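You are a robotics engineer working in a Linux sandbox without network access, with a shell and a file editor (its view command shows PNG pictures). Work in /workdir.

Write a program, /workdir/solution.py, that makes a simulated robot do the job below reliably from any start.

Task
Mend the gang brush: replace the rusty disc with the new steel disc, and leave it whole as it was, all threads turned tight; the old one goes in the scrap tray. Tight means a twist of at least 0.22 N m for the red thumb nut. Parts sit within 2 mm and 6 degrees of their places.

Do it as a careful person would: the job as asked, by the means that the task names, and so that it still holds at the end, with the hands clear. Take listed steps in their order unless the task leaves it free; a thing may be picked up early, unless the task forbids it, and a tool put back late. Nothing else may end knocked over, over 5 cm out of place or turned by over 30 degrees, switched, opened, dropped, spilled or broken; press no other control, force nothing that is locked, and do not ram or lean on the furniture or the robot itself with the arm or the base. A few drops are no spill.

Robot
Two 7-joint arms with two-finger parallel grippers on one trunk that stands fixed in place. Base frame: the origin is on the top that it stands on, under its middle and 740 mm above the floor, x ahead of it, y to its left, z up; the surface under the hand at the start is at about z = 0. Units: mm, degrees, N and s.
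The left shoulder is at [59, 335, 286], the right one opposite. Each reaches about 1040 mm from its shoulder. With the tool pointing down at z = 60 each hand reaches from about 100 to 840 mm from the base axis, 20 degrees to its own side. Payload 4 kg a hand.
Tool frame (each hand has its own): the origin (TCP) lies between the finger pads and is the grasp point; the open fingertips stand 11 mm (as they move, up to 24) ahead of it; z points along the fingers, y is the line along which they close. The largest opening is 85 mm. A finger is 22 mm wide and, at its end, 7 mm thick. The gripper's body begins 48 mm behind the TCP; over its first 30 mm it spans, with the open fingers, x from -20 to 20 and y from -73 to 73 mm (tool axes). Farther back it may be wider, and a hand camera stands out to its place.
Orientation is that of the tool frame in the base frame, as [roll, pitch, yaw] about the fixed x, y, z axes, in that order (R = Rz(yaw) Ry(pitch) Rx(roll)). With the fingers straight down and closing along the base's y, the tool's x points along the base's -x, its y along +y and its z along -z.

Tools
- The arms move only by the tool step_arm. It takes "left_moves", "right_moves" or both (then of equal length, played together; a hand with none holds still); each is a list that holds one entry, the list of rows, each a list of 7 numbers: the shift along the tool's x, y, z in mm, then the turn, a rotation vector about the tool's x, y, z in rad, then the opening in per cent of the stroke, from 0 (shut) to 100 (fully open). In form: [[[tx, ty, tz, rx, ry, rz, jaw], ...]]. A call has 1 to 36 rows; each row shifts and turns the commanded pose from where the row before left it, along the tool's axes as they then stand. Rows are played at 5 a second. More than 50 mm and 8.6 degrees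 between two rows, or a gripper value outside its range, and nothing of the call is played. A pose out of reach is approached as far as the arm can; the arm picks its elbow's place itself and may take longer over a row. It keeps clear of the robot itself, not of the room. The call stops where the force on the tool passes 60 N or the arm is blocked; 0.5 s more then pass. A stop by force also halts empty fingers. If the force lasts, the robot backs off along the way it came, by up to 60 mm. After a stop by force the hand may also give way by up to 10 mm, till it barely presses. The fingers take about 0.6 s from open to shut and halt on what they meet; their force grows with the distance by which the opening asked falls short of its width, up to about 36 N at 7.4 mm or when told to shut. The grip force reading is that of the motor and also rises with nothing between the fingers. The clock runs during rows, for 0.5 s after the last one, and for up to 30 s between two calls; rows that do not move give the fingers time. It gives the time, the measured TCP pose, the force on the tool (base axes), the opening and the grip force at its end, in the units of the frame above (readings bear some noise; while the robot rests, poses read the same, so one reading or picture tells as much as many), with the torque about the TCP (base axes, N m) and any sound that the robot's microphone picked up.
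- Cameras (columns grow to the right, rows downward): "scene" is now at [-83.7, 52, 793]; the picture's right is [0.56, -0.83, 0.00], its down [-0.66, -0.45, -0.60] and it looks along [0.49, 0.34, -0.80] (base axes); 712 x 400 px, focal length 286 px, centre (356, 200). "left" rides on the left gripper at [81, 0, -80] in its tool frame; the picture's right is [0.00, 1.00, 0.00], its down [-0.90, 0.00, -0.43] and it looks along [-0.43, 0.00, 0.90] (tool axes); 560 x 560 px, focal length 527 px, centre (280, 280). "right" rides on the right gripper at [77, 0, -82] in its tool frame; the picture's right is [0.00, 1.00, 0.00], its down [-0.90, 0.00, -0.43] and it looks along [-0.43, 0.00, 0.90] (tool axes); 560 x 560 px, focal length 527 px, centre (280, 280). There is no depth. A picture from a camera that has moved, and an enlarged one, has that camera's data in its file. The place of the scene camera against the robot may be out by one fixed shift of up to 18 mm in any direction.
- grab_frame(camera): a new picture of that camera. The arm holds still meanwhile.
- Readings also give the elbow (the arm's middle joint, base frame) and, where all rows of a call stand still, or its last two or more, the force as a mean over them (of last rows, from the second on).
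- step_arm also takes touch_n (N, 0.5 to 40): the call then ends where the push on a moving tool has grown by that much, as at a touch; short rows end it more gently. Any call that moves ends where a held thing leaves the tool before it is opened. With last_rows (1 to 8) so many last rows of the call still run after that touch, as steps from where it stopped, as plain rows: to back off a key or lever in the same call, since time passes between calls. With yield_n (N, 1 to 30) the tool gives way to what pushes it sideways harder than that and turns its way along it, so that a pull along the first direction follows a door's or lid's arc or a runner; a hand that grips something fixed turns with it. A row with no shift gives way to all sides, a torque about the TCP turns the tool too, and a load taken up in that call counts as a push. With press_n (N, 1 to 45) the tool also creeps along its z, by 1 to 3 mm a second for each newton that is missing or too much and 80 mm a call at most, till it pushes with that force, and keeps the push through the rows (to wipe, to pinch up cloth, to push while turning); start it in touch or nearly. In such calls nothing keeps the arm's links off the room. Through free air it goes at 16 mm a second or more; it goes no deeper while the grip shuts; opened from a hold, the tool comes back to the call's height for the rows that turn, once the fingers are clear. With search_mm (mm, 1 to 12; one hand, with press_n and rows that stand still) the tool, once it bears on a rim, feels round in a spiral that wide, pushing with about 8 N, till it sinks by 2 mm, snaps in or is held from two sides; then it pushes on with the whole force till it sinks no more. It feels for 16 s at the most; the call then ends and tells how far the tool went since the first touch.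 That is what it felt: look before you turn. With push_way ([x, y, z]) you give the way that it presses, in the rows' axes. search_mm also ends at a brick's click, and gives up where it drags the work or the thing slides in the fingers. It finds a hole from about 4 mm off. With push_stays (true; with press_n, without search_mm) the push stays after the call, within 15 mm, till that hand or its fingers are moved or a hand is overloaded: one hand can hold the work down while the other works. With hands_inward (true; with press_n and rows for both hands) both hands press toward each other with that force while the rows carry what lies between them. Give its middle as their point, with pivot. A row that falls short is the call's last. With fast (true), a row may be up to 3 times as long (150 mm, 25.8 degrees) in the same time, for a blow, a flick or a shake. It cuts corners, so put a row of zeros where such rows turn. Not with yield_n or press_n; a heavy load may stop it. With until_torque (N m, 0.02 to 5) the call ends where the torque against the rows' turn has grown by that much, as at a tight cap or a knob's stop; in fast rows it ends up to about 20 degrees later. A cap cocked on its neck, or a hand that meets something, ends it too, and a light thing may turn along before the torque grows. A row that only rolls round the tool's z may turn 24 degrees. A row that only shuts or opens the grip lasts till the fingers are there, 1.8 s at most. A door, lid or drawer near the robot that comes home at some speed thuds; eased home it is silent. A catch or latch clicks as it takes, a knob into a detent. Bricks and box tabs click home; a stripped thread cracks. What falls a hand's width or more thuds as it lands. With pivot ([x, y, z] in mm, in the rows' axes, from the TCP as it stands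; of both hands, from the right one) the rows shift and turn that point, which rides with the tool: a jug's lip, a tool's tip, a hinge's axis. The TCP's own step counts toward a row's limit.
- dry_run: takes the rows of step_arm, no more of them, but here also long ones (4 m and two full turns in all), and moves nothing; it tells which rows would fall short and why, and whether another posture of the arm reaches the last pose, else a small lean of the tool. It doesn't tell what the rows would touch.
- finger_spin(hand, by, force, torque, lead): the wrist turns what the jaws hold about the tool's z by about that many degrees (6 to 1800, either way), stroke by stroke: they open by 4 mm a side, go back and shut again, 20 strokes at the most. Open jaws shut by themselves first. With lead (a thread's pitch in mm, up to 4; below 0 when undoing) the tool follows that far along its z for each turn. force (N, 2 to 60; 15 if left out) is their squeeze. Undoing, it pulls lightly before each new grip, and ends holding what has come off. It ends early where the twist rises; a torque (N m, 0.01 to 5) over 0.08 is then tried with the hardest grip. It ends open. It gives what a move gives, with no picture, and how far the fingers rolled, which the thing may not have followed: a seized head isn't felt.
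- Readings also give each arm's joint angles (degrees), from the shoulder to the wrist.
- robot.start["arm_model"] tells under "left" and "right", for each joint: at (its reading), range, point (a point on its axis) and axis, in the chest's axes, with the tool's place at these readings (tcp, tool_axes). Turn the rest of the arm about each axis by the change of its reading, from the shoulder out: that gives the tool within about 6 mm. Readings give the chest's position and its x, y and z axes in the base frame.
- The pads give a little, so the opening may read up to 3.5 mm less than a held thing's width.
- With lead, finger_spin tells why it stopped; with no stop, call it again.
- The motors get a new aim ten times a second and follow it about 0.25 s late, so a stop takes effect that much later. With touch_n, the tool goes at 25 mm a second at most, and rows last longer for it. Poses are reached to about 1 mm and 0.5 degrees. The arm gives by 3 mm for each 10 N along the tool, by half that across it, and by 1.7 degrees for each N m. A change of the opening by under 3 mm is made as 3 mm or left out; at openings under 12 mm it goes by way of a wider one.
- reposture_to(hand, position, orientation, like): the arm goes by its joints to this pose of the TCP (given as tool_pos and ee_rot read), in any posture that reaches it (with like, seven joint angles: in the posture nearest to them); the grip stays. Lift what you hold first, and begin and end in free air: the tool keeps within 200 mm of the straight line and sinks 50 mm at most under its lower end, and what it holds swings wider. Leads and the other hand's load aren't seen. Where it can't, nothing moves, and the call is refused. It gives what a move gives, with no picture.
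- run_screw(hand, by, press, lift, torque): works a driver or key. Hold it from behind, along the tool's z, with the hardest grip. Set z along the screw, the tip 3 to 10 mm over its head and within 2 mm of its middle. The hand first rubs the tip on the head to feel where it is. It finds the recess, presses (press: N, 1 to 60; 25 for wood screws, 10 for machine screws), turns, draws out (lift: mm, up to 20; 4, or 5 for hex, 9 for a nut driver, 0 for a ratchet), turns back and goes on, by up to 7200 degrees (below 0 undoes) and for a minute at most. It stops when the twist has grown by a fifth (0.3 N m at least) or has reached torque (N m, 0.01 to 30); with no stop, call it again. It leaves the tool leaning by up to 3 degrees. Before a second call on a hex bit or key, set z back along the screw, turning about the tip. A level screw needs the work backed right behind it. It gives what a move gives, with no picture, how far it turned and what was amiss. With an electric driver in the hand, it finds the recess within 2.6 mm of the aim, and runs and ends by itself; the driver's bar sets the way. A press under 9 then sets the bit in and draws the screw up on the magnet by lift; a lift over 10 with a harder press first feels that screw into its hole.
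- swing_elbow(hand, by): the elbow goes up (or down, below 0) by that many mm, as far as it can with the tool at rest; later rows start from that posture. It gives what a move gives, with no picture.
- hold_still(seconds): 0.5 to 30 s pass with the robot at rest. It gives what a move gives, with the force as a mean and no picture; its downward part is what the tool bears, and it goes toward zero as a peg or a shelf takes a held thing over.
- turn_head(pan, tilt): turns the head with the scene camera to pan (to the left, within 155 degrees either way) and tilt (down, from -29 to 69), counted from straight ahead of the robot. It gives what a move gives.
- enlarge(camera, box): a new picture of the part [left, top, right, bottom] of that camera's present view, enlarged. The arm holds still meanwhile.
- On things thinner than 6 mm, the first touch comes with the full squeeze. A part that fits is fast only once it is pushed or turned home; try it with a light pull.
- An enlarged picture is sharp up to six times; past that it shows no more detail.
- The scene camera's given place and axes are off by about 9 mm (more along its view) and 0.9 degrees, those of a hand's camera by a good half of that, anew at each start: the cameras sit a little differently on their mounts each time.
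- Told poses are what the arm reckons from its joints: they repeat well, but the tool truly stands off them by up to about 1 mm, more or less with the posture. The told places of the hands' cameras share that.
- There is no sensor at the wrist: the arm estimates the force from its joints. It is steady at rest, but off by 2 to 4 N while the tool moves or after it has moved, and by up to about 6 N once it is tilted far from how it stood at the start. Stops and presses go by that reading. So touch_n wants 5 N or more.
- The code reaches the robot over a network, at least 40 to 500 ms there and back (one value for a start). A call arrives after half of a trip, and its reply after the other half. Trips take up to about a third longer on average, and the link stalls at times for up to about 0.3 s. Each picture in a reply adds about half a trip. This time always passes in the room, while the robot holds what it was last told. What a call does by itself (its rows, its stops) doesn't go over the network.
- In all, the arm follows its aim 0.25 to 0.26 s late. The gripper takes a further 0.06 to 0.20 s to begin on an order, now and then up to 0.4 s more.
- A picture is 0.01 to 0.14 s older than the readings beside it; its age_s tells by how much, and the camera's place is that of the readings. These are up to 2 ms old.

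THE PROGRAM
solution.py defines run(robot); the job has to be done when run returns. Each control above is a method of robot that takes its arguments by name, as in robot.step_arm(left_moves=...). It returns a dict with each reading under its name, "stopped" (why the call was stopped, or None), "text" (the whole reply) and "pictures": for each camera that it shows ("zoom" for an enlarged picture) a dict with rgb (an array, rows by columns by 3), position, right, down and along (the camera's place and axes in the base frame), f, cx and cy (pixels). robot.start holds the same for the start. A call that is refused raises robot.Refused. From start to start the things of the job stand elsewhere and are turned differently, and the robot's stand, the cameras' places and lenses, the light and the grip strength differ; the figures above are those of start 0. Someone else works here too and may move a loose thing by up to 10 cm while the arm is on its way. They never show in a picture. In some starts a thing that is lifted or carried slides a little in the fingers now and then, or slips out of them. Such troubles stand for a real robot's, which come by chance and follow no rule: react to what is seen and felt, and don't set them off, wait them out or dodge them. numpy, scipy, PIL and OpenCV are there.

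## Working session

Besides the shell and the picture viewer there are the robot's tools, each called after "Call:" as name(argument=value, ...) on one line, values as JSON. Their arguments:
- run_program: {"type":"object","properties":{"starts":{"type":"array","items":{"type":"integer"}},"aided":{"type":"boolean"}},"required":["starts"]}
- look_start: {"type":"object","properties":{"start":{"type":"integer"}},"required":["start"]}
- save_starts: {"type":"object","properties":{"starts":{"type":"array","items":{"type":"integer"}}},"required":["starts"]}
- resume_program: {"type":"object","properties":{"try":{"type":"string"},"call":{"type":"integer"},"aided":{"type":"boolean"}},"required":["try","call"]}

Start 0 reads:
time_s: 0.0
left_tool_pos: [453.4, 582.4, 329.0]
left_ee_rot: [-180.0, 0.0, -180.0]
left_wrist_force: [0.0, 0.0, 0.0]
left_torque: [0.0, 0.0, 0.0]
left_opening: 85.1
left_finger_force: 0.1
left_joint angles: [-10.8, 23.3, 34.5, 76.3, -13.0, 84.3, -135.6]
left_elbow: [225.1, 368.0, 670.8]
right_tool_pos: [368.7, 72.4, 393.0]
right_ee_rot: [180.0, 0.0, 180.0]
right_wrist_force: [0.0, 0.0, 0.0]
right_torque: [0.0, 0.0, 0.0]
right_opening: 85.1
right_finger_force: 0.0
right_joint angles: [52.4, 27.8, 0.2, 54.0, -0.1, 98.2, 127.8]
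right_elbow: [184.2, -178.0, 658.0]
chest position: [0.1, -0.2, 285.8]
chest axes: [[1.0, 0.0, 0.0], [0.0, 1.0, 0.0], [0.0, 0.0, 1.0]]
head pan, tilt: [34.3, 53.2]
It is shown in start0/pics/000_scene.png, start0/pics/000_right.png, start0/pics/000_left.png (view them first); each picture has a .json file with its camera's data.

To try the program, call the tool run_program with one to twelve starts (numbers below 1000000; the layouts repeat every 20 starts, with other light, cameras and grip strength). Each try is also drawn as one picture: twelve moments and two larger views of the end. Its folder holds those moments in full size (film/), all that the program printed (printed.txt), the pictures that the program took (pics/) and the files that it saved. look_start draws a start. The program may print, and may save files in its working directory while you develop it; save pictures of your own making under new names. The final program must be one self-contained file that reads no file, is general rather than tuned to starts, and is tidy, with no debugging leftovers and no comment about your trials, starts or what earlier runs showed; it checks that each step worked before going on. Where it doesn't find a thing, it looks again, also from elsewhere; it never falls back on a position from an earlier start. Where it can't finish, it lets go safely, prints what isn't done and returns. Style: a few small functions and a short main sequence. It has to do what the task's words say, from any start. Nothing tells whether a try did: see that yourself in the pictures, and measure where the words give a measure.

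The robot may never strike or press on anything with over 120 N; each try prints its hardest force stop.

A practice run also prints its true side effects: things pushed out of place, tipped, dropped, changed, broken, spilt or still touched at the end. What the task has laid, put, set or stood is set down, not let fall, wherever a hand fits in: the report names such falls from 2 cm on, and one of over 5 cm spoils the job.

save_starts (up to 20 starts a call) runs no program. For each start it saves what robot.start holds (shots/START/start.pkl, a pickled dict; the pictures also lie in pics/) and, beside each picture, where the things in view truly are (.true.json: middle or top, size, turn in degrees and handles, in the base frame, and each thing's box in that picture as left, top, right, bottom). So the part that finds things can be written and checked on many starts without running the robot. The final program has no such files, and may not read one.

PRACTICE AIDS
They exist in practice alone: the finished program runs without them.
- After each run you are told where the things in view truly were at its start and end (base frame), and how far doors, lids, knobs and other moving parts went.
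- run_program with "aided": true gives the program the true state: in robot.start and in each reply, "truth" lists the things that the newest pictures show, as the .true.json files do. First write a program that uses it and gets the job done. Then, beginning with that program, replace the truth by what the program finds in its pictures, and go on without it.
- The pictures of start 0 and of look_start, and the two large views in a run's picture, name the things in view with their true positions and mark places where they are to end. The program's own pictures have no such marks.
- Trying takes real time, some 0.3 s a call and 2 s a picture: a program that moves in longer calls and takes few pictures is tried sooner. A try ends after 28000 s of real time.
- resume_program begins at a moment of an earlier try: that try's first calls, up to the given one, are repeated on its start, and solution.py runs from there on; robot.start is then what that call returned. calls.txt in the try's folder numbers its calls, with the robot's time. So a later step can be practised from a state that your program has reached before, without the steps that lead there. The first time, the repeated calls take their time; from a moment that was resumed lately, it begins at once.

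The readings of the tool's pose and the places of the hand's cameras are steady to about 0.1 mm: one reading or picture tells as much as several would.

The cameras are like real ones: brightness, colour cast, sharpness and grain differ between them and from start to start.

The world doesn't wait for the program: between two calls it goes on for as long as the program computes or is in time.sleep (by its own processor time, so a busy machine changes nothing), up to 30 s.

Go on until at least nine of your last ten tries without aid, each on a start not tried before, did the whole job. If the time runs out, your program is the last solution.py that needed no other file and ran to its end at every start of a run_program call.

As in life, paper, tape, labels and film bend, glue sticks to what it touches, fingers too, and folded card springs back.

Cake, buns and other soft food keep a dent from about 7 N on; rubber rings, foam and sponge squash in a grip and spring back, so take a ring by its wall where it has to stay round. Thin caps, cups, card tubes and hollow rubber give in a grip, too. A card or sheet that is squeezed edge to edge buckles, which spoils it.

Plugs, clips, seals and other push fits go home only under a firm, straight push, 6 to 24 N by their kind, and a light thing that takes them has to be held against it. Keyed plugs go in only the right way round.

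```bash
cd /workdir; ls -laR . | head -50; cat start0/pics/*.json; nproc; free -g; python3 -c "import cv2, scipy, numpy; print(cv2.__version__, scipy.__version__, numpy.__version__)"
```

```text
.:
total 16
drwxr-xr-x  4 agent agent 4096 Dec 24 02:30 .
drwxr-xr-x 22 root  root  4096 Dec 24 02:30 ..
drwxr-xr-x  2 agent agent 4096 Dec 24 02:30 pics
drwxr-xr-x  3 agent agent 4096 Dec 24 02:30 start0

./pics:
total 8
drwxr-xr-x 2 agent agent 4096 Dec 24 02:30 .
drwxr-xr-x 4 agent agent 4096 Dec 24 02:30 ..

./start0:
total 12
drwxr-xr-x 3 agent agent 4096 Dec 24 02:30 .
drwxr-xr-x 4 agent agent 4096 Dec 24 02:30 ..
drwxr-xr-x 2 agent agent 4096 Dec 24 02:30 pics

./start0/pics:
total 1356
drwxr-xr-x 2 agent agent   4096 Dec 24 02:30 .
drwxr-xr-x 3 agent agent   4096 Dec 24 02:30 ..
-rw-r--r-- 1 agent agent    193 Jan  1  1970 000_left.json
-rw-r--r-- 1 agent agent 455541 Jan  1  1970 000_left.png
-rw-r--r-- 1 agent agent    191 Jan  1  1970 000_right.json
-rw-r--r-- 1 agent agent 477818 Jan  1  1970 000_right.png
-rw-r--r-- 1 agent agent    193 Jan  1  1970 000_scene.json
-rw-r--r-- 1 agent agent 429889 Jan  1  1970 000_scene.png
{"position": [372.7, 582.1, 407.7], "right": [-0.0001, 1.0, 0.0009], "down": [0.9026, -0.0003, 0.4305], "along": [0.4305, 0.0009, -0.9026], "f": 526.9, "cx": 280.0, "cy": 280.0, "age_s": 0.046}{"position": [292.6, 73.0, 473.4], "right": [-0.0006, 1.0, 0.0007], "down": [0.9027, 0.0003, 0.4303], "along": [0.4303, 0.0009, -0.9027], "f": 526.9, "cx": 280.0, "cy": 280.0, "age_s": 0.023}{"position": [-83.7, 52.0, 793.0], "right": [0.5637, -0.826, 0.0], "down": [-0.6615, -0.4515, -0.5988], "along": [0.4946, 0.3376, -0.8009], "f": 286.3, "cx": 356.0, "cy": 200.0, "age_s": 0.049}2
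               total        used        free      shared  buff/cache   available
Mem:               3           0           3           0           0           3
Swap:              0           0           0
4.12.0 1.16.1 2.3.5
```

View /workdir/start0/pics/000_scene.png

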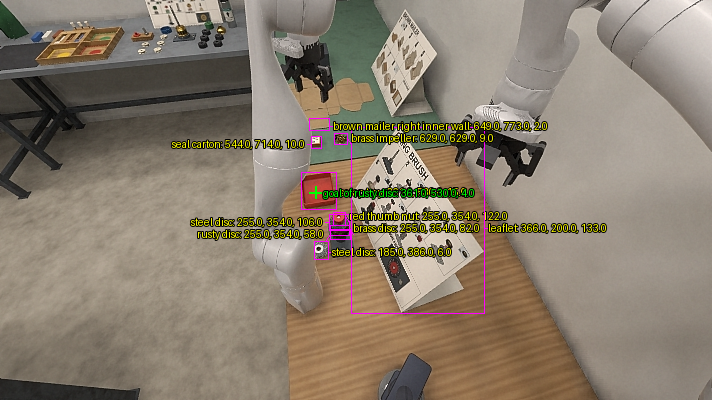

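View /workdir/start0/pics/000_right.png

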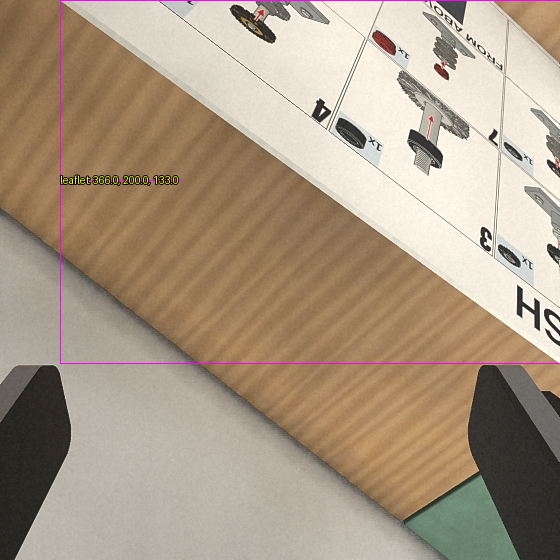

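View /workdir/start0/pics/000_left.png

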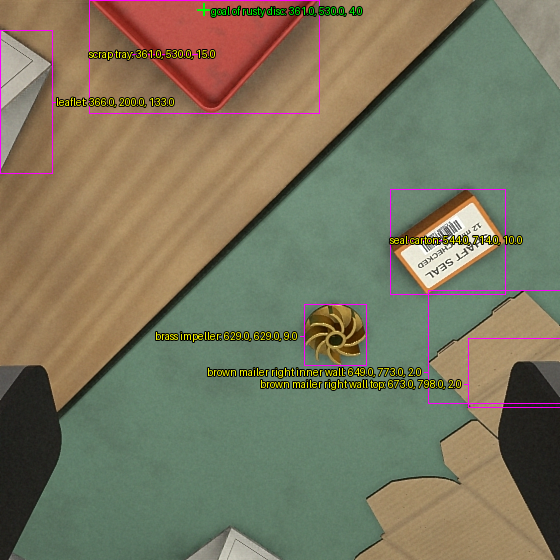

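Call:
save_starts(starts=[0,1,2,3,4,5,6,7,8,9,10,11,12,13,14,15,16,17,18,19])

```text
shots/0: start.pkl, pics/000_scene.true.json, pics/000_right.true.json, pics/000_left.true.json
shots/1: start.pkl, pics/000_scene.true.json, pics/000_right.true.json, pics/000_left.true.json
shots/2: start.pkl, pics/000_scene.true.json, pics/000_right.true.json, pics/000_left.true.json
shots/3: start.pkl, pics/000_scene.true.json, pics/000_right.true.json, pics/000_left.true.json
shots/4: start.pkl, pics/000_scene.true.json, pics/000_right.true.json, pics/000_left.true.json
shots/5: start.pkl, pics/000_scene.true.json, pics/000_right.true.json, pics/000_left.true.json
shots/6: start.pkl, pics/000_scene.true.json, pics/000_right.true.json, pics/000_left.true.json
shots/7: start.pkl, pics/000_scene.true.json, pics/000_right.true.json, pics/000_left.true.json
shots/8: start.pkl, pics/000_scene.true.json, pics/000_right.true.json, pics/000_left.true.json
shots/9: start.pkl, pics/000_scene.true.json, pics/000_right.true.json, pics/000_left.true.json
shots/10: start.pkl, pics/000_scene.true.json, pics/000_right.true.json, pics/000_left.true.json
shots/11: start.pkl, pics/000_scene.true.json, pics/000_right.true.json, pics/000_left.true.json
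shots/12: start.pkl, pics/000_scene.true.json, pics/000_right.true.json, pics/000_left.true.json
shots/13: start.pkl, pics/000_scene.true.json, pics/000_right.true.json, pics/000_left.true.json
shots/14: start.pkl, pics/000_scene.true.json, pics/000_right.true.json, pics/000_left.true.json
shots/15: start.pkl, pics/000_scene.true.json, pics/000_right.true.json, pics/000_left.true.json
shots/16: start.pkl, pics/000_scene.true.json, pics/000_right.true.json, pics/000_left.true.json
shots/17: start.pkl, pics/000_scene.true.json, pics/000_right.true.json, pics/000_left.true.json
shots/18: start.pkl, pics/000_scene.true.json, pics/000_right.true.json, pics/000_left.true.json
shots/19: start.pkl, pics/000_scene.true.json, pics/000_right.true.json, pics/000_left.true.json
```

Call:
look_start(start=1)

```text
time_s: 0.0
left_tool_pos: [414.1, 470.8, 369.7]
left_ee_rot: [180.0, -0.1, 180.0]
left_wrist_force: [0.0, 0.0, 0.0]
left_torque: [0.0, 0.0, 0.0]
left_opening: 85.2
left_finger_force: 0.0
left_joint angles: [29.3, 14.6, 67.2, 86.2, -13.4, 88.1, -142.3]
left_elbow: [162.1, 283.1, 691.1]
right_tool_pos: [371.3, 58.7, 287.0]
right_ee_rot: [180.0, 0.0, 180.0]
right_wrist_force: [0.0, 0.0, 0.0]
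right_torque: [0.0, 0.0, 0.0]
right_opening: 85.2
right_finger_force: 0.0
right_joint angles: [52.2, 26.9, 1.7, 75.0, -0.8, 78.2, 129.5]
right_elbow: [180.9, -183.1, 660.9]
chest position: [-0.1, -0.2, 285.7]
chest axes: [[1.0, 0.0, 0.0], [0.0, 1.0, 0.0], [0.0, 0.0, 1.0]]
head pan, tilt: [40.2, 66.9]
pictures: runs/002_start1/pics/000_scene.png, runs/002_start1/pics/000_right.png, runs/002_start1/pics/000_left.png
```

```bash
cd /workdir; cat shots/0/pics/000_scene.true.json; echo; python3 -c "
import pickle
s=pickle.load(open('shots/0/start.pkl','rb'))
for k,v in s.items():
    if k!='pictures': print(k, v)
print({k:{a:(b if a!='rgb' else b.shape) for a,b in v.items()} for k,v in s['pictures'].items()})
"
```

```text
{"time_s": 0.0, "things": [{"name": "steel disc", "centre": [185.0, 386.0, 6.0], "size": [55.0, 54.0, 12.0], "yaw": -80.0, "tilt": 0, "foot_top_z": [0.0, 12.0], "box": [314, 241, 328, 259]}, {"name": "brass disc", "centre": [255.0, 354.0, 82.0], "size": [55.0, 54.0, 12.0], "yaw": -135.0, "tilt": 0, "foot_top_z": [76.0, 88.0], "box": [330, 225, 349, 235]}, {"name": "steel disc", "centre": [255.0, 354.0, 106.0], "size": [55.0, 54.0, 12.0], "yaw": -135.0, "tilt": 0, "foot_top_z": [100.0, 112.0], "box": [329, 214, 349, 230]}, {"name": "red thumb nut", "centre": [255.0, 354.0, 122.0], "size": [34.0, 34.0, 20.0], "yaw": -135.0, "tilt": 0, "foot_top_z": [112.0, 132.0], "box": [333, 212, 345, 225]}, {"name": "rusty disc", "centre": [255.0, 354.0, 58.0], "size": [55.0, 54.0, 12.0], "yaw": -135.0, "tilt": 0, "foot_top_z": [52.0, 64.0], "box": [330, 229, 350, 239]}, {"name": "scrap", "top": [361.0, 530.0, 4.0], "size": [124.0, 104.0], "yaw": -135.0}, {"name": "scrap tray", "centre": [361.0, 530.0, 15.0], "size": [130.0, 110.0, 30.0], "yaw": -135.0, "tilt": 0, "foot_top_z":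 [0.0, 30.0], "box": [301, 172, 336, 209]}, {"name": "leaflet", "centre": [366.0, 200.0, 133.0], "size": [420.0, 193.0, 265.0], "yaw": -126.0, "tilt": 0, "foot_top_z": [0.0, 265.0], "box": [351, 127, 484, 313]}, {"name": "seal carton", "centre": [544.0, 714.0, 10.0], "size": [72.0, 48.0, 19.0], "yaw": -51.0, "tilt": 0, "foot_top_z": [0.0, 19.0], "box": [311, 136, 321, 148]}, {"name": "brass impeller", "centre": [629.0, 629.0, 9.0], "size": [52.0, 52.0, 18.0], "yaw": -135.0, "tilt": 0, "foot_top_z": [0.0, 18.0], "box": [334, 133, 347, 144]}, {"name": "brown mailer right inner wall", "centre": [649.0, 773.0, 2.0], "handles": [[633.0, 757.0, 2.0]], "moves": "turns", "axis": [-0.71, 0.71, 0.0], "pivot": [671.0, 795.0, 2.0], "now": 0.0, "shut_open": [90.0, 0.0], "box": [309, 118, 329, 130]}, {"name": "brown mailer right wall top", "centre": [673.0, 798.0, 2.0], "moves": "turns", "axis": [-0.71, 0.71, 0.0], "pivot": [676.0, 800.0, 2.0], "now": 0.0, "shut_open": [90.0, 0.0]}]}
stopped None
text time_s: 0.0
left_tool_pos: [453.4, 582.4, 329.0]
left_ee_rot: [-180.0, 0.0, -180.0]
left_wrist_force: [0.0, 0.0, 0.0]
left_torque: [0.0, 0.0, 0.0]
left_opening: 85.1
left_finger_force: 0.1
left_joint angles: [-10.8, 23.3, 34.5, 76.3, -13.0, 84.3, -135.6]
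left_elbow: [225.1, 368.0, 670.8]
right_tool_pos: [368.7, 72.4, 393.0]
right_ee_rot: [180.0, 0.0, 180.0]
right_wrist_force: [0.0, 0.0, 0.0]
right_torque: [0.0, 0.0, 0.0]
right_opening: 85.1
right_finger_force: 0.0
right_joint angles: [52.4, 27.8, 0.2, 54.0, -0.1, 98.2, 127.8]
right_elbow: [184.2, -178.0, 658.0]
chest position: [0.1, -0.2, 285.8]
chest axes: [[1.0, 0.0, 0.0], [0.0, 1.0, 0.0], [0.0, 0.0, 1.0]]
head pan, tilt: [34.3, 53.2]
time_s 0.0
left_tool_pos [453.4, 582.4, 329.0]
left_ee_rot [-180.0, 0.0, -180.0]
left_wrist_force [0.0, 0.0, 0.0]
left_torque [0.0, 0.0, 0.0]
left_opening 85.1
left_finger_force 0.1
left_joint angles [-10.8, 23.3, 34.5, 76.3, -13.0, 84.3, -135.6]
left_elbow [225.1, 368.0, 670.8]
right_tool_pos [368.7, 72.4, 393.0]
right_ee_rot [180.0, 0.0, 180.0]
right_wrist_force [0.0, 0.0, 0.0]
right_torque [0.0, 0.0, 0.0]
right_opening 85.1
right_finger_force 0.0
right_joint angles [52.4, 27.8, 0.2, 54.0, -0.1, 98.2, 127.8]
right_elbow [184.2, -178.0, 658.0]
chest position [0.1, -0.2, 285.8]
chest axes [[1.0, 0.0, 0.0], [0.0, 1.0, 0.0], [0.0, 0.0, 1.0]]
head pan, tilt [34.3, 53.2]
arm_model {'left': {'at': [-10.85, 23.29, 34.48, 76.26, -13.0, 84.34, -135.6], 'range': [[-175.0, 175.0], [-126.0, 126.0], [-175.0, 175.0], [2.0, 145.0], [-175.0, 175.0], [-117.0, 117.0], [-175.0, 175.0]], 'point': [[60.0, 330.0, -128.3], [59.0, 335.3, 0.0], [139.5, 357.2, 193.3], [225.4, 368.3, 385.1], [377.9, 508.9, 363.1], [453.3, 582.5, 352.7], [453.5, 582.4, 185.2]], 'axis': [[0.0, 0.0, -1.0], [-0.1882, 0.9821, 0.0], [0.3884, 0.0744, 0.9185], [-0.6658, 0.7117, 0.2239], [0.7111, 0.6962, -0.0985], [-0.6996, 0.7146, 0.0], [0.0001, 0.0001, -1.0]], 'slides': [False, False, False, False, False, False, False], 'tcp': [453.5, 582.4, 43.2], 'tool_axes': [[-1.0, 0.0001, -0.0001],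 [0.0001, 1.0, 0.0001], [0.0001, 0.0001, -1.0]]}, 'right': {'at': [52.42, 27.8, 0.21, 54.04, -0.11, 98.17, 127.77], 'range': [[-175.0, 175.0], [-126.0, 126.0], [-175.0, 175.0], [2.0, 145.0], [-175.0, 175.0], [-117.0, 117.0], [-175.0, 175.0]], 'point': [[60.0, -330.0, -128.3], [64.3, -333.3, 0.0], [129.2, -259.4, 186.1], [184.0, -177.7, 372.2], [305.2, -10.7, 401.8], [369.3, 72.3, 416.8], [369.1, 72.4, 249.3]], 'axis': [[0.0, 0.0, 1.0], [-0.7925, 0.6099, 0.0], [-0.2845, -0.3697, -0.8846], [-0.7905, 0.6124, -0.0017], [-0.606, -0.7827, -0.1418], [-0.7907, 0.6122, 0.0002], [0.0004, 0.0001, 1.0]], 'slides': [False, False, False, False, False, False, False], 'tcp': [369.0, 72.4, 107.3], 'tool_axes': [[-1.0, -0.0003, 0.0004], [-0.0003, 1.0, -0.0001], [-0.0004, -0.0001, -1.0]]}}
{'scene': {'position': array([-83.7,  52. , 793. ]), 'right': array([ 0.5637, -0.826 ,  0.    ]), 'down': array([-0.6615, -0.4515, -0.5988]), 'along': array([ 0.4946,  0.3376, -0.8009]), 'f': 286.3, 'cx': 356.0, 'cy': 200.0, 'age_s': 0.049, 'rgb': (400, 712, 3)}, 'right': {'position': array([292.6,  73. , 473.4]), 'right': array([-6.e-04,  1.e+00,  7.e-04]), 'down': array([9.027e-01, 3.000e-04, 4.303e-01]), 'along': array([ 4.303e-01,  9.000e-04, -9.027e-01]), 'f': 526.9, 'cx': 280.0, 'cy': 280.0, 'age_s': 0.023, 'rgb': (560, 560, 3)}, 'left': {'position': array([372.7, 582.1, 407.7]), 'right': array([-1.e-04,  1.e+00,  9.e-04]), 'down': array([ 9.026e-01, -3.000e-04,  4.305e-01]), 'along': array([ 4.305e-01,  9.000e-04, -9.026e-01]), 'f': 526.9, 'cx': 280.0, 'cy': 280.0, 'age_s': 0.046, 'rgb': (560, 560, 3)}}
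```

View /workdir/runs/002_start1/pics/000_scene.png

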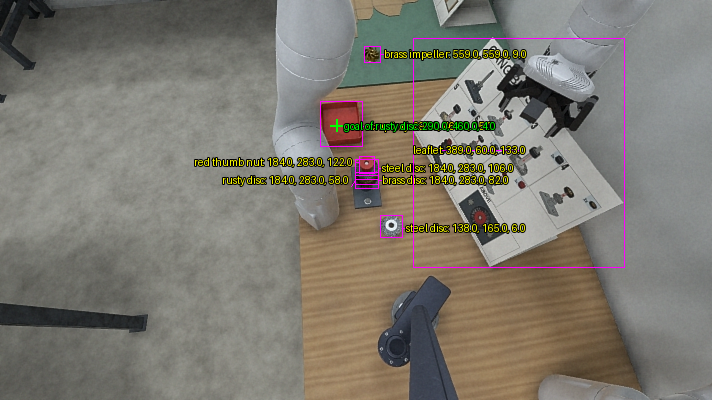

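```bash
cd /workdir; cat > tab.py <<'E'
import json,pickle,glob
for s in range(20):
    st=pickle.load(open(f'shots/{s}/start.pkl','rb'))
    print('---',s,st['left_tool_pos'],st['right_tool_pos'],st['head pan, tilt'],st['chest position'],st['left_joint angles'])
    seen={}
    for c in ['scene','left','right']:
        for t in json.load(open(f'shots/{s}/pics/000_{c}.true.json'))['things']:
            if 'mailer' in t['name']: continue
            seen[(t['name'],tuple(t.get('centre',t.get('top'))))]=t
    for k,t in seen.items(): print('   ',k,t.get('size'),t.get('yaw'))
E
python3 tab.py; python3 -c "
import cv2,numpy as np
ims=[cv2.imread(f'shots/{s}/pics/000_scene.png') for s in range(20)]
for k in range(0,20,10):
  rows=[np.hstack(ims[k+i:k+i+2]) for i in range(0,10,2)]
  cv2.imwrite(f'/tmp/m{k}.png',np.vstack(rows))
"
```

```text
--- 0 [453.4, 582.4, 329.0] [368.7, 72.4, 393.0] [34.3, 53.2] [0.1, -0.2, 285.8] [-10.8, 23.3, 34.5, 76.3, -13.0, 84.3, -135.6]
    ('steel disc', (185.0, 386.0, 6.0)) [55.0, 54.0, 12.0] -80.0
    ('brass disc', (255.0, 354.0, 82.0)) [55.0, 54.0, 12.0] -135.0
    ('steel disc', (255.0, 354.0, 106.0)) [55.0, 54.0, 12.0] -135.0
    ('red thumb nut', (255.0, 354.0, 122.0)) [34.0, 34.0, 20.0] -135.0
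    ('rusty disc', (255.0, 354.0, 58.0)) [55.0, 54.0, 12.0] -135.0
    ('scrap', (361.0, 530.0, 4.0)) [124.0, 104.0] -135.0
    ('scrap tray', (361.0, 530.0, 15.0)) [130.0, 110.0, 30.0] -135.0
    ('leaflet', (366.0, 200.0, 133.0)) [420.0, 193.0, 265.0] -126.0
    ('seal carton', (544.0, 714.0, 10.0)) [72.0, 48.0, 19.0] -51.0
    ('brass impeller', (629.0, 629.0, 9.0)) [52.0, 52.0, 18.0] -135.0
--- 1 [414.1, 470.8, 369.7] [371.3, 58.7, 287.0] [40.2, 66.9] [-0.1, -0.2, 285.7] [29.3, 14.6, 67.2, 86.2, -13.4, 88.1, -142.3]
    ('steel disc', (138.0, 165.0, 6.0)) [55.0, 54.0, 12.0] 139.0
    ('brass disc', (184.0, 283.0, 82.0)) [55.0, 54.0, 12.0] -135.0
    ('steel disc', (184.0, 283.0, 106.0)) [55.0, 54.0, 12.0] -135.0
    ('red thumb nut', (184.0, 283.0, 122.0)) [34.0, 34.0, 20.0] -135.0
    ('rusty disc', (184.0, 283.0, 58.0)) [55.0, 54.0, 12.0] -135.0
    ('scrap', (290.0, 460.0, 4.0)) [124.0, 104.0] -135.0
    ('leaflet', (389.0, 60.0, 133.0)) [420.0, 193.0, 265.0] -119.0
    ('scrap tray', (290.0, 460.0, 15.0)) [130.0, 110.0, 30.0] -135.0
    ('brass impeller', (559.0, 559.0, 9.0)) [52.0, 52.0, 18.0] -135.0
    ('seal carton', (474.0, 643.0, 10.0)) [72.0, 48.0, 19.0] -51.0
--- 2 [430.0, 456.2, 314.4] [374.6, 30.4, 368.4] [41.9, 56.8] [0.1, 0.1, 285.7] [20.9, 14.7, 51.7, 93.2, -11.8, 77.8, -147.5]
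    ('steel disc', (187.0, 400.0, 6.0)) [55.0, 54.0, 12.0] 102.0
    ('brass disc', (325.0, 424.0, 82.0)) [55.0, 54.0, 12.0] -135.0
    ('steel disc', (325.0, 424.0, 106.0)) [55.0, 54.0, 12.0] -135.0
    ('red thumb nut', (325.0, 424.0, 122.0)) [34.0, 34.0, 20.0] -135.0
    ('rusty disc', (325.0, 424.0, 58.0)) [55.0, 54.0, 12.0] -135.0
    ('scrap', (431.0, 601.0, 4.0)) [124.0, 104.0] -135.0
    ('leaflet', (587.0, 259.0, 133.0)) [420.0, 193.0, 265.0] -119.0
    ('scrap tray', (431.0, 601.0, 15.0)) [130.0, 110.0, 30.0] -135.0
--- 3 [454.3, 572.8, 324.5] [375.8, 20.2, 316.1] [58.4, 49.6] [0.0, 0.1, 285.7] [-8.5, 23.0, 36.1, 77.9, -13.4, 83.4, -136.1]
    ('steel disc', (291.0, 542.0, 6.0)) [55.0, 54.0, 12.0] -66.0
    ('brass disc', (325.0, 424.0, 82.0)) [55.0, 54.0, 12.0] -135.0
    ('steel disc', (325.0, 424.0, 106.0)) [55.0, 54.0, 12.0] -135.0
    ('red thumb nut', (325.0, 424.0, 122.0)) [34.0, 34.0, 20.0] -135.0
    ('rusty disc', (325.0, 424.0, 58.0)) [55.0, 54.0, 12.0] -135.0
    ('scrap', (431.0, 601.0, 4.0)) [124.0, 104.0] -135.0
    ('leaflet', (447.0, 195.0, 133.0)) [420.0, 193.0, 265.0] -127.0
    ('scrap tray', (431.0, 601.0, 15.0)) [130.0, 110.0, 30.0] -135.0
    ('seal carton', (615.0, 785.0, 10.0)) [72.0, 48.0, 19.0] -51.0
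    ('brass impeller', (700.0, 700.0, 9.0)) [52.0, 52.0, 18.0] -135.0
--- 4 [427.2, 537.4, 365.4] [373.5, 46.5, 315.2] [72.7, 63.7] [-0.0, 0.0, 285.7] [-6.1, 15.8, 32.7, 79.2, -8.4, 87.4, -142.0]
    ('steel disc', (147.0, 184.0, 6.0)) [55.0, 54.0, 12.0] 48.0
    ('brass disc', (184.0, 283.0, 82.0)) [55.0, 54.0, 12.0] -135.0
    ('steel disc', (184.0, 283.0, 106.0)) [55.0, 54.0, 12.0] -135.0
    ('red thumb nut', (184.0, 283.0, 122.0)) [34.0, 34.0, 20.0] -135.0
    ('rusty disc', (184.0, 283.0, 58.0)) [55.0, 54.0, 12.0] -135.0
    ('scrap', (290.0, 460.0, 4.0)) [124.0, 104.0] -135.0
    ('leaflet', (448.0, 94.0, 133.0)) [420.0, 193.0, 265.0] -116.0
    ('seal carton', (474.0, 643.0, 10.0)) [72.0, 48.0, 19.0] -51.0
    ('brass impeller', (559.0, 559.0, 9.0)) [52.0, 52.0, 18.0] -135.0
    ('scrap tray', (290.0, 460.0, 15.0)) [130.0, 110.0, 30.0] -135.0
--- 5 [356.3, 548.6, 417.4] [371.9, 56.0, 310.8] [58.2, 62.1] [0.0, 0.1, 285.7] [-5.9, 7.7, 37.0, 79.2, -4.7, 94.6, -137.8]
    ('steel disc', (14.0, 186.0, 6.0)) [55.0, 54.0, 12.0] -57.0
    ('brass disc', (113.0, 212.0, 82.0)) [55.0, 54.0, 12.0] -135.0
    ('steel disc', (113.0, 212.0, 106.0)) [55.0, 54.0, 12.0] -135.0
    ('red thumb nut', (113.0, 212.0, 122.0)) [34.0, 34.0, 20.0] -135.0
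    ('rusty disc', (113.0, 212.0, 58.0)) [55.0, 54.0, 12.0] -135.0
    ('scrap', (219.0, 389.0, 4.0)) [124.0, 104.0] -135.0
    ('leaflet', (337.0, -5.0, 133.0)) [420.0, 193.0, 265.0] -136.0
    ('seal carton', (403.0, 573.0, 10.0)) [72.0, 48.0, 19.0] -51.0
    ('brass impeller', (488.0, 488.0, 9.0)) [52.0, 52.0, 18.0] -135.0
--- 6 [386.9, 493.6, 315.7] [375.6, 22.2, 379.6] [56.5, 65.1] [0.1, 0.2, 285.6] [9.7, 9.3, 43.3, 97.0, -6.5, 76.3, -145.2]
    ('steel disc', (102.0, 227.0, 6.0)) [55.0, 54.0, 12.0] -14.0
    ('brass disc', (184.0, 283.0, 82.0)) [55.0, 54.0, 12.0] -135.0
    ('steel disc', (184.0, 283.0, 106.0)) [55.0, 54.0, 12.0] -135.0
    ('red thumb nut', (184.0, 283.0, 122.0)) [34.0, 34.0, 20.0] -135.0
    ('rusty disc', (184.0, 283.0, 58.0)) [55.0, 54.0, 12.0] -135.0
    ('scrap', (290.0, 460.0, 4.0)) [124.0, 104.0] -135.0
    ('scrap tray', (290.0, 460.0, 15.0)) [130.0, 110.0, 30.0] -135.0
    ('leaflet', (385.0, 161.0, 133.0)) [420.0, 193.0, 265.0] -152.0
    ('seal carton', (474.0, 643.0, 10.0)) [72.0, 48.0, 19.0] -51.0
    ('brass impeller', (559.0, 559.0, 9.0)) [52.0, 52.0, 18.0] -135.0
--- 7 [454.0, 540.5, 361.9] [369.6, 69.0, 328.3] [20.1, 68.8] [-0.1, -0.0, 285.8] [-1.5, 20.5, 40.7, 75.2, -13.3, 89.0, -139.4]
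    ('steel disc', (2.0, 248.0, 6.0)) [55.0, 54.0, 12.0] 79.0
    ('brass disc', (184.0, 283.0, 82.0)) [55.0, 54.0, 12.0] -135.0
    ('steel disc', (184.0, 283.0, 106.0)) [55.0, 54.0, 12.0] -135.0
    ('red thumb nut', (184.0, 283.0, 122.0)) [34.0, 34.0, 20.0] -135.0
    ('rusty disc', (184.0, 283.0, 58.0)) [55.0, 54.0, 12.0] -135.0
    ('scrap', (290.0, 460.0, 4.0)) [124.0, 104.0] -135.0
    ('leaflet', (468.0, 114.0, 133.0)) [420.0, 193.0, 265.0] -144.0
    ('seal carton', (474.0, 643.0, 10.0)) [72.0, 48.0, 19.0] -51.0
    ('brass impeller', (559.0, 559.0, 9.0)) [52.0, 52.0, 18.0] -135.0
    ('scrap tray', (290.0, 460.0, 15.0)) [130.0, 110.0, 30.0] -135.0
--- 8 [382.3, 496.4, 364.8] [370.2, 69.0, 399.0] [63.1, 62.8] [-0.2, -0.0, 285.8] [-5.2, 6.7, 25.8, 89.3, -2.9, 84.7, -148.8]
    ('steel disc', (111.0, 64.0, 6.0)) [55.0, 54.0, 12.0] -144.0
    ('brass disc', (184.0, 283.0, 82.0)) [55.0, 54.0, 12.0] -135.0
    ('steel disc', (184.0, 283.0, 106.0)) [55.0, 54.0, 12.0] -135.0
    ('red thumb nut', (184.0, 283.0, 122.0)) [34.0, 34.0, 20.0] -135.0
    ('rusty disc', (184.0, 283.0, 58.0)) [55.0, 54.0, 12.0] -135.0
    ('scrap', (290.0, 460.0, 4.0)) [124.0, 104.0] -135.0
    ('leaflet', (462.0, 100.0, 133.0)) [420.0, 193.0, 265.0] -119.0
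    ('scrap tray', (290.0, 460.0, 15.0)) [130.0, 110.0, 30.0] -135.0
    ('seal carton', (474.0, 643.0, 10.0)) [72.0, 48.0, 19.0] -51.0
    ('brass impeller', (559.0, 559.0, 9.0)) [52.0, 52.0, 18.0] -135.0
--- 9 [411.6, 460.5, 331.0] [376.1, 7.6, 353.1] [43.7, 60.8] [0.1, -0.0, 285.7] [16.7, 10.4, 45.1, 93.3, -7.3, 79.3, -150.6]
    ('steel disc', (91.0, 175.0, 6.0)) [55.0, 54.0, 12.0] 62.0
    ('brass disc', (184.0, 283.0, 82.0)) [55.0, 54.0, 12.0] -135.0
    ('steel disc', (184.0, 283.0, 106.0)) [55.0, 54.0, 12.0] -135.0
    ('red thumb nut', (184.0, 283.0, 122.0)) [34.0, 34.0, 20.0] -135.0
    ('rusty disc', (184.0, 283.0, 58.0)) [55.0, 54.0, 12.0] -135.0
    ('scrap', (290.0, 460.0, 4.0)) [124.0, 104.0] -135.0
    ('leaflet', (406.0, 181.0, 133.0)) [420.0, 193.0, 265.0] -133.0
    ('scrap tray', (290.0, 460.0, 15.0)) [130.0, 110.0, 30.0] -135.0
    ('brass impeller', (559.0, 559.0, 9.0)) [52.0, 52.0, 18.0] -135.0
    ('seal carton', (474.0, 643.0, 10.0)) [72.0, 48.0, 19.0] -51.0
--- 10 [502.3, 524.0, 313.7] [376.0, 8.0, 379.5] [72.4, 57.5] [-0.0, -0.1, 285.8] [3.3, 27.8, 45.3, 75.6, -19.5, 84.4, -139.5]
    ('brass disc', (255.0, 354.0, 82.0)) [55.0, 54.0, 12.0] -135.0
    ('steel disc', (255.0, 354.0, 106.0)) [55.0, 54.0, 12.0] -135.0
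    ('red thumb nut', (255.0, 354.0, 122.0)) [34.0, 34.0, 20.0] -135.0
    ('rusty disc', (255.0, 354.0, 58.0)) [55.0, 54.0, 12.0] -135.0
    ('scrap', (361.0, 530.0, 4.0)) [124.0, 104.0] -135.0
    ('scrap tray', (361.0, 530.0, 15.0)) [130.0, 110.0, 30.0] -135.0
    ('brass impeller', (629.0, 629.0, 9.0)) [52.0, 52.0, 18.0] -135.0
    ('seal carton', (544.0, 714.0, 10.0)) [72.0, 48.0, 19.0] -51.0
    ('leaflet', (555.0, 210.0, 133.0)) [420.0, 193.0, 265.0] -136.0
--- 11 [342.0, 485.3, 384.2] [375.9, 13.7, 320.9] [61.6, 68.8] [-0.1, 0.1, 285.7] [-21.0, 0.8, 8.3, 91.5, -0.2, 87.7, -150.7]
    ('steel disc', (117.0, 142.0, 6.0)) [55.0, 54.0, 12.0] 110.0
    ('brass disc', (219.0, 318.0, 82.0)) [55.0, 54.0, 12.0] -135.0
    ('steel disc', (219.0, 318.0, 106.0)) [55.0, 54.0, 12.0] -135.0
    ('red thumb nut', (219.0, 318.0, 122.0)) [34.0, 34.0, 20.0] -135.0
    ('rusty disc', (219.0, 318.0, 58.0)) [55.0, 54.0, 12.0] -135.0
    ('scrap', (325.0, 495.0, 4.0)) [124.0, 104.0] -135.0
    ('leaflet', (448.0, 150.0, 133.0)) [420.0, 193.0, 265.0] -134.0
    ('scrap tray', (325.0, 495.0, 15.0)) [130.0, 110.0, 30.0] -135.0
--- 12 [377.2, 500.9, 399.6] [372.4, 51.2, 307.0] [38.0, 54.5] [0.0, 0.1, 285.9] [-3.0, 6.1, 29.5, 83.6, -3.0, 91.0, -147.7]
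    ('steel disc', (206.0, 368.0, 6.0)) [55.0, 54.0, 12.0] -86.0
    ('brass disc', (396.0, 495.0, 82.0)) [55.0, 54.0, 12.0] -135.0
    ('steel disc', (396.0, 495.0, 106.0)) [55.0, 54.0, 12.0] -135.0
    ('red thumb nut', (396.0, 495.0, 122.0)) [34.0, 34.0, 20.0] -135.0
    ('rusty disc', (396.0, 495.0, 58.0)) [55.0, 54.0, 12.0] -135.0
    ('scrap', (502.0, 672.0, 4.0)) [124.0, 104.0] -135.0
    ('leaflet', (520.0, 228.0, 133.0)) [420.0, 193.0, 265.0] -125.0
    ('scrap tray', (502.0, 672.0, 15.0)) [130.0, 110.0, 30.0] -135.0
--- 13 [428.4, 499.0, 360.7] [376.2, 9.8, 287.4] [70.5, 66.1] [-0.0, 0.1, 285.8] [1.8, 13.5, 35.1, 83.1, -7.8, 85.8, -146.9]
    ('steel disc', (236.0, 475.0, 6.0)) [55.0, 54.0, 12.0] 19.0
    ('brass disc', (255.0, 354.0, 82.0)) [55.0, 54.0, 12.0] -135.0
    ('steel disc', (255.0, 354.0, 106.0)) [55.0, 54.0, 12.0] -135.0
    ('red thumb nut', (255.0, 354.0, 122.0)) [34.0, 34.0, 20.0] -135.0
    ('rusty disc', (255.0, 354.0, 58.0)) [55.0, 54.0, 12.0] -135.0
    ('scrap', (361.0, 530.0, 4.0)) [124.0, 104.0] -135.0
    ('leaflet', (467.0, 225.0, 133.0)) [420.0, 193.0, 265.0] -134.0
    ('scrap tray', (361.0, 530.0, 15.0)) [130.0, 110.0, 30.0] -135.0
    ('brass impeller', (629.0, 629.0, 9.0)) [52.0, 52.0, 18.0] -135.0
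    ('seal carton', (544.0, 714.0, 10.0)) [72.0, 48.0, 19.0] -51.0
--- 14 [362.8, 540.7, 407.5] [375.9, 10.2, 287.4] [32.4, 61.2] [-0.0, -0.2, 285.8] [-15.4, 7.4, 23.4, 80.6, -2.9, 92.7, -141.4]
    ('steel disc', (95.0, 208.0, 6.0)) [55.0, 54.0, 12.0] -98.0
    ('brass disc', (184.0, 283.0, 82.0)) [55.0, 54.0, 12.0] -135.0
    ('steel disc', (184.0, 283.0, 106.0)) [55.0, 54.0, 12.0] -135.0
    ('red thumb nut', (184.0, 283.0, 122.0)) [34.0, 34.0, 20.0] -135.0
    ('rusty disc', (184.0, 283.0, 58.0)) [55.0, 54.0, 12.0] -135.0
    ('scrap', (290.0, 460.0, 4.0)) [124.0, 104.0] -135.0
    ('leaflet', (395.0, 196.0, 133.0)) [420.0, 193.0, 265.0] -150.0
    ('scrap tray', (290.0, 460.0, 15.0)) [130.0, 110.0, 30.0] -135.0
    ('seal carton', (474.0, 643.0, 10.0)) [72.0, 48.0, 19.0] -51.0
    ('brass impeller', (559.0, 559.0, 9.0)) [52.0, 52.0, 18.0] -135.0
--- 15 [419.4, 465.3, 390.6] [370.2, 67.0, 309.5] [57.9, 63.4] [-0.0, 0.1, 285.8] [0.8, 9.6, 26.8, 81.3, -4.3, 90.0, -154.0]
    ('steel disc', (44.0, 140.0, 6.0)) [55.0, 54.0, 12.0] 71.0
    ('brass disc', (148.0, 247.0, 82.0)) [55.0, 54.0, 12.0] -135.0
    ('steel disc', (148.0, 247.0, 106.0)) [55.0, 54.0, 12.0] -135.0
    ('red thumb nut', (148.0, 247.0, 122.0)) [34.0, 34.0, 20.0] -135.0
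    ('rusty disc', (148.0, 247.0, 58.0)) [55.0, 54.0, 12.0] -135.0
    ('scrap', (255.0, 424.0, 4.0)) [124.0, 104.0] -135.0
    ('leaflet', (340.0, 6.0, 133.0)) [420.0, 193.0, 265.0] -136.0
    ('brass impeller', (523.0, 523.0, 9.0)) [52.0, 52.0, 18.0] -135.0
    ('seal carton', (438.0, 608.0, 10.0)) [72.0, 48.0, 19.0] -51.0
    ('scrap tray', (255.0, 424.0, 15.0)) [130.0, 110.0, 30.0] -135.0
--- 16 [431.7, 454.2, 366.9] [373.3, 47.9, 287.2] [59.8, 66.9] [-0.2, -0.1, 285.9] [20.8, 13.3, 51.4, 84.8, -10.4, 86.9, -149.6]
    ('steel disc', (82.0, 231.0, 6.0)) [55.0, 54.0, 12.0] -37.0
    ('brass disc', (255.0, 354.0, 82.0)) [55.0, 54.0, 12.0] -135.0
    ('steel disc', (255.0, 354.0, 106.0)) [55.0, 54.0, 12.0] -135.0
    ('red thumb nut', (255.0, 354.0, 122.0)) [34.0, 34.0, 20.0] -135.0
    ('rusty disc', (255.0, 354.0, 58.0)) [55.0, 54.0, 12.0] -135.0
    ('scrap', (361.0, 530.0, 4.0)) [124.0, 104.0] -135.0
    ('leaflet', (399.0, 97.0, 133.0)) [420.0, 193.0, 265.0] -145.0
    ('scrap tray', (361.0, 530.0, 15.0)) [130.0, 110.0, 30.0] -135.0
    ('brass impeller', (629.0, 629.0, 9.0)) [52.0, 52.0, 18.0] -135.0
--- 17 [375.9, 501.7, 314.5] [371.2, 61.0, 286.7] [63.8, 52.8] [-0.2, -0.1, 285.8] [-5.0, 7.5, 27.4, 97.8, -3.6, 75.5, -147.0]
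    ('brass disc', (255.0, 354.0, 82.0)) [55.0, 54.0, 12.0] -135.0
    ('steel disc', (255.0, 354.0, 106.0)) [55.0, 54.0, 12.0] -135.0
    ('red thumb nut', (255.0, 354.0, 122.0)) [34.0, 34.0, 20.0] -135.0
    ('rusty disc', (255.0, 354.0, 58.0)) [55.0, 54.0, 12.0] -135.0
    ('scrap', (361.0, 530.0, 4.0)) [124.0, 104.0] -135.0
    ('leaflet', (471.0, 233.0, 133.0)) [420.0, 193.0, 265.0] -153.0
    ('scrap tray', (361.0, 530.0, 15.0)) [130.0, 110.0, 30.0] -135.0
    ('seal carton', (544.0, 714.0, 10.0)) [72.0, 48.0, 19.0] -51.0
    ('brass impeller', (629.0, 629.0, 9.0)) [52.0, 52.0, 18.0] -135.0
--- 18 [370.2, 552.0, 346.8] [372.4, 56.1, 286.8] [40.4, 49.3] [0.0, -0.1, 286.0] [-16.1, 9.6, 23.9, 89.1, -3.9, 82.1, -139.7]
    ('steel disc', (206.0, 378.0, 6.0)) [55.0, 54.0, 12.0] 38.0
    ('brass disc', (325.0, 424.0, 82.0)) [55.0, 54.0, 12.0] -135.0
    ('steel disc', (325.0, 424.0, 106.0)) [55.0, 54.0, 12.0] -135.0
    ('red thumb nut', (325.0, 424.0, 122.0)) [34.0, 34.0, 20.0] -135.0
    ('rusty disc', (325.0, 424.0, 58.0)) [55.0, 54.0, 12.0] -135.0
    ('scrap', (431.0, 601.0, 4.0)) [124.0, 104.0] -135.0
    ('scrap tray', (431.0, 601.0, 15.0)) [130.0, 110.0, 30.0] -135.0
    ('leaflet', (541.0, 342.0, 133.0)) [420.0, 193.0, 265.0] -123.0
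--- 19 [374.9, 502.4, 391.7] [369.9, 66.9, 410.5] [31.4, 63.8] [0.0, -0.1, 285.9] [3.4, 6.2, 37.2, 85.4, -3.8, 89.6, -146.3]
    ('steel disc', (98.0, 191.0, 6.0)) [55.0, 54.0, 12.0] -128.0
    ('brass disc', (184.0, 283.0, 82.0)) [55.0, 54.0, 12.0] -135.0
    ('steel disc', (184.0, 283.0, 106.0)) [55.0, 54.0, 12.0] -135.0
    ('red thumb nut', (184.0, 283.0, 122.0)) [34.0, 34.0, 20.0] -135.0
    ('rusty disc', (184.0, 283.0, 58.0)) [55.0, 54.0, 12.0] -135.0
    ('scrap', (290.0, 460.0, 4.0)) [124.0, 104.0] -135.0
    ('leaflet', (408.0, 195.0, 133.0)) [420.0, 193.0, 265.0] -142.0
    ('scrap tray', (290.0, 460.0, 15.0)) [130.0, 110.0, 30.0] -135.0
    ('seal carton', (474.0, 643.0, 10.0)) [72.0, 48.0, 19.0] -51.0
    ('brass impeller', (559.0, 559.0, 9.0)) [52.0, 52.0, 18.0] -135.0
```

View /tmp/m0.png

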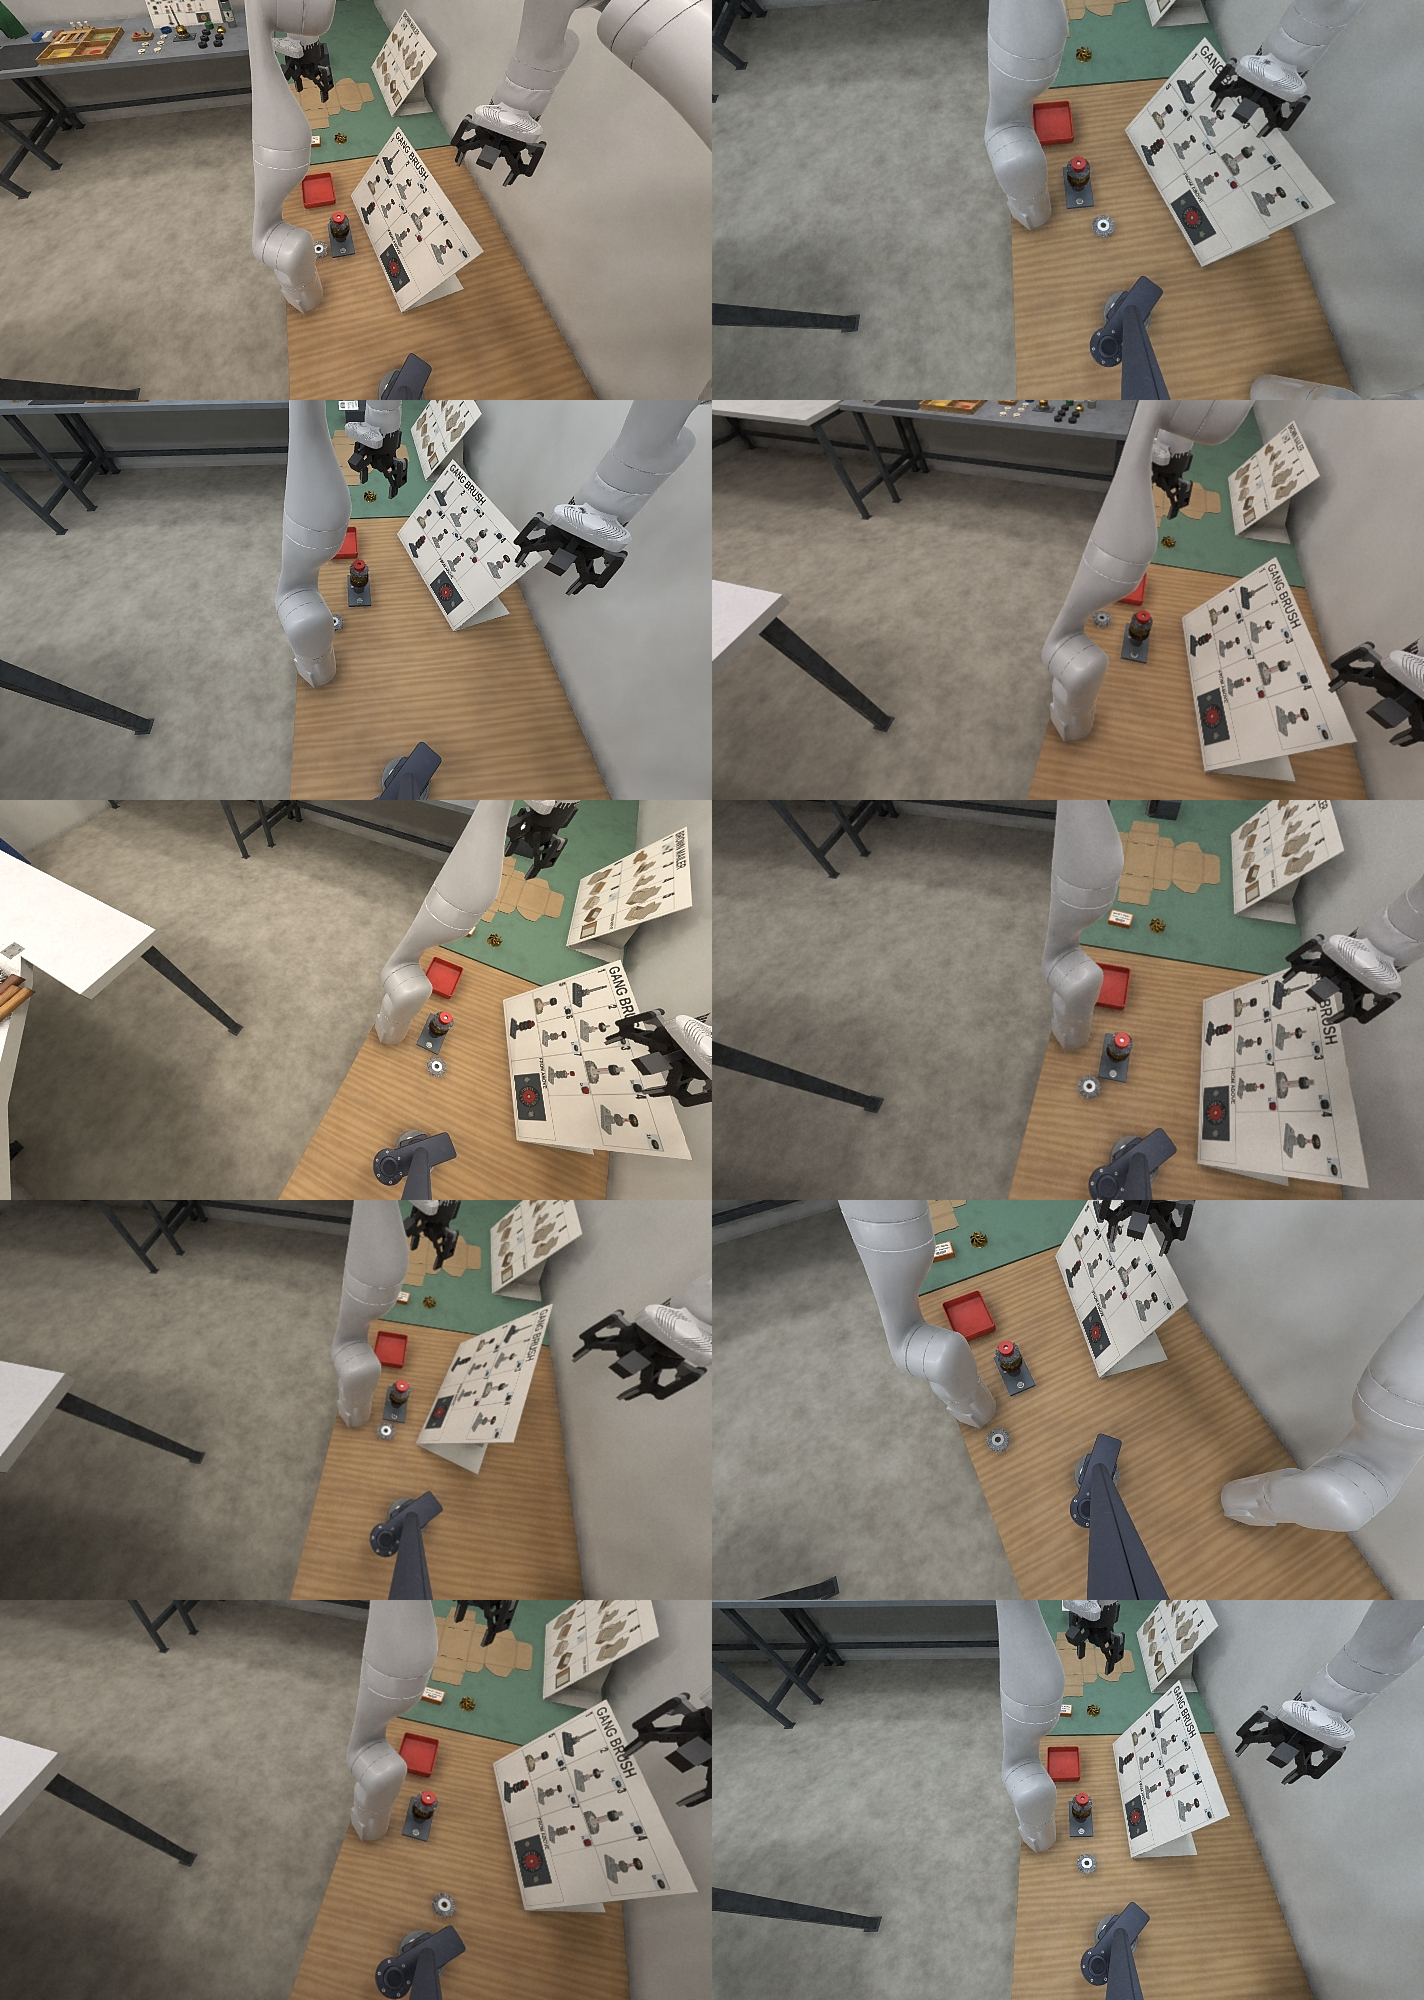

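```bash
cd /workdir; cat > solution.py <<'E'
import numpy as np
def run(robot):
    r=robot.enlarge(camera="scene", box=[410,40,630,270])
    print(r['text'])
    print({k:(v if k!='rgb' else v.shape) for k,v in r['pictures']['zoom'].items()})
    r=robot.enlarge(camera="scene", box=[330,140,430,240])
    print({k:(v if k!='rgb' else v.shape) for k,v in r['pictures']['zoom'].items()})
    r=robot.enlarge(camera="scene", box=[410,80,520,190])
    r=robot.enlarge(camera="scene", box=[460,150,580,270])
    r=robot.enlarge(camera="scene", box=[280,250,480,400])
    r=robot.dry_run(left_moves=[[[100,0,0,0,0,0,100],[300,-200,0,0,0,0,100],[0,0,150,0,0,0,100]]])
    print(r)
    print(robot.start.get('truth'))
    print(dir(robot))
E
```

```text
(no output)
```

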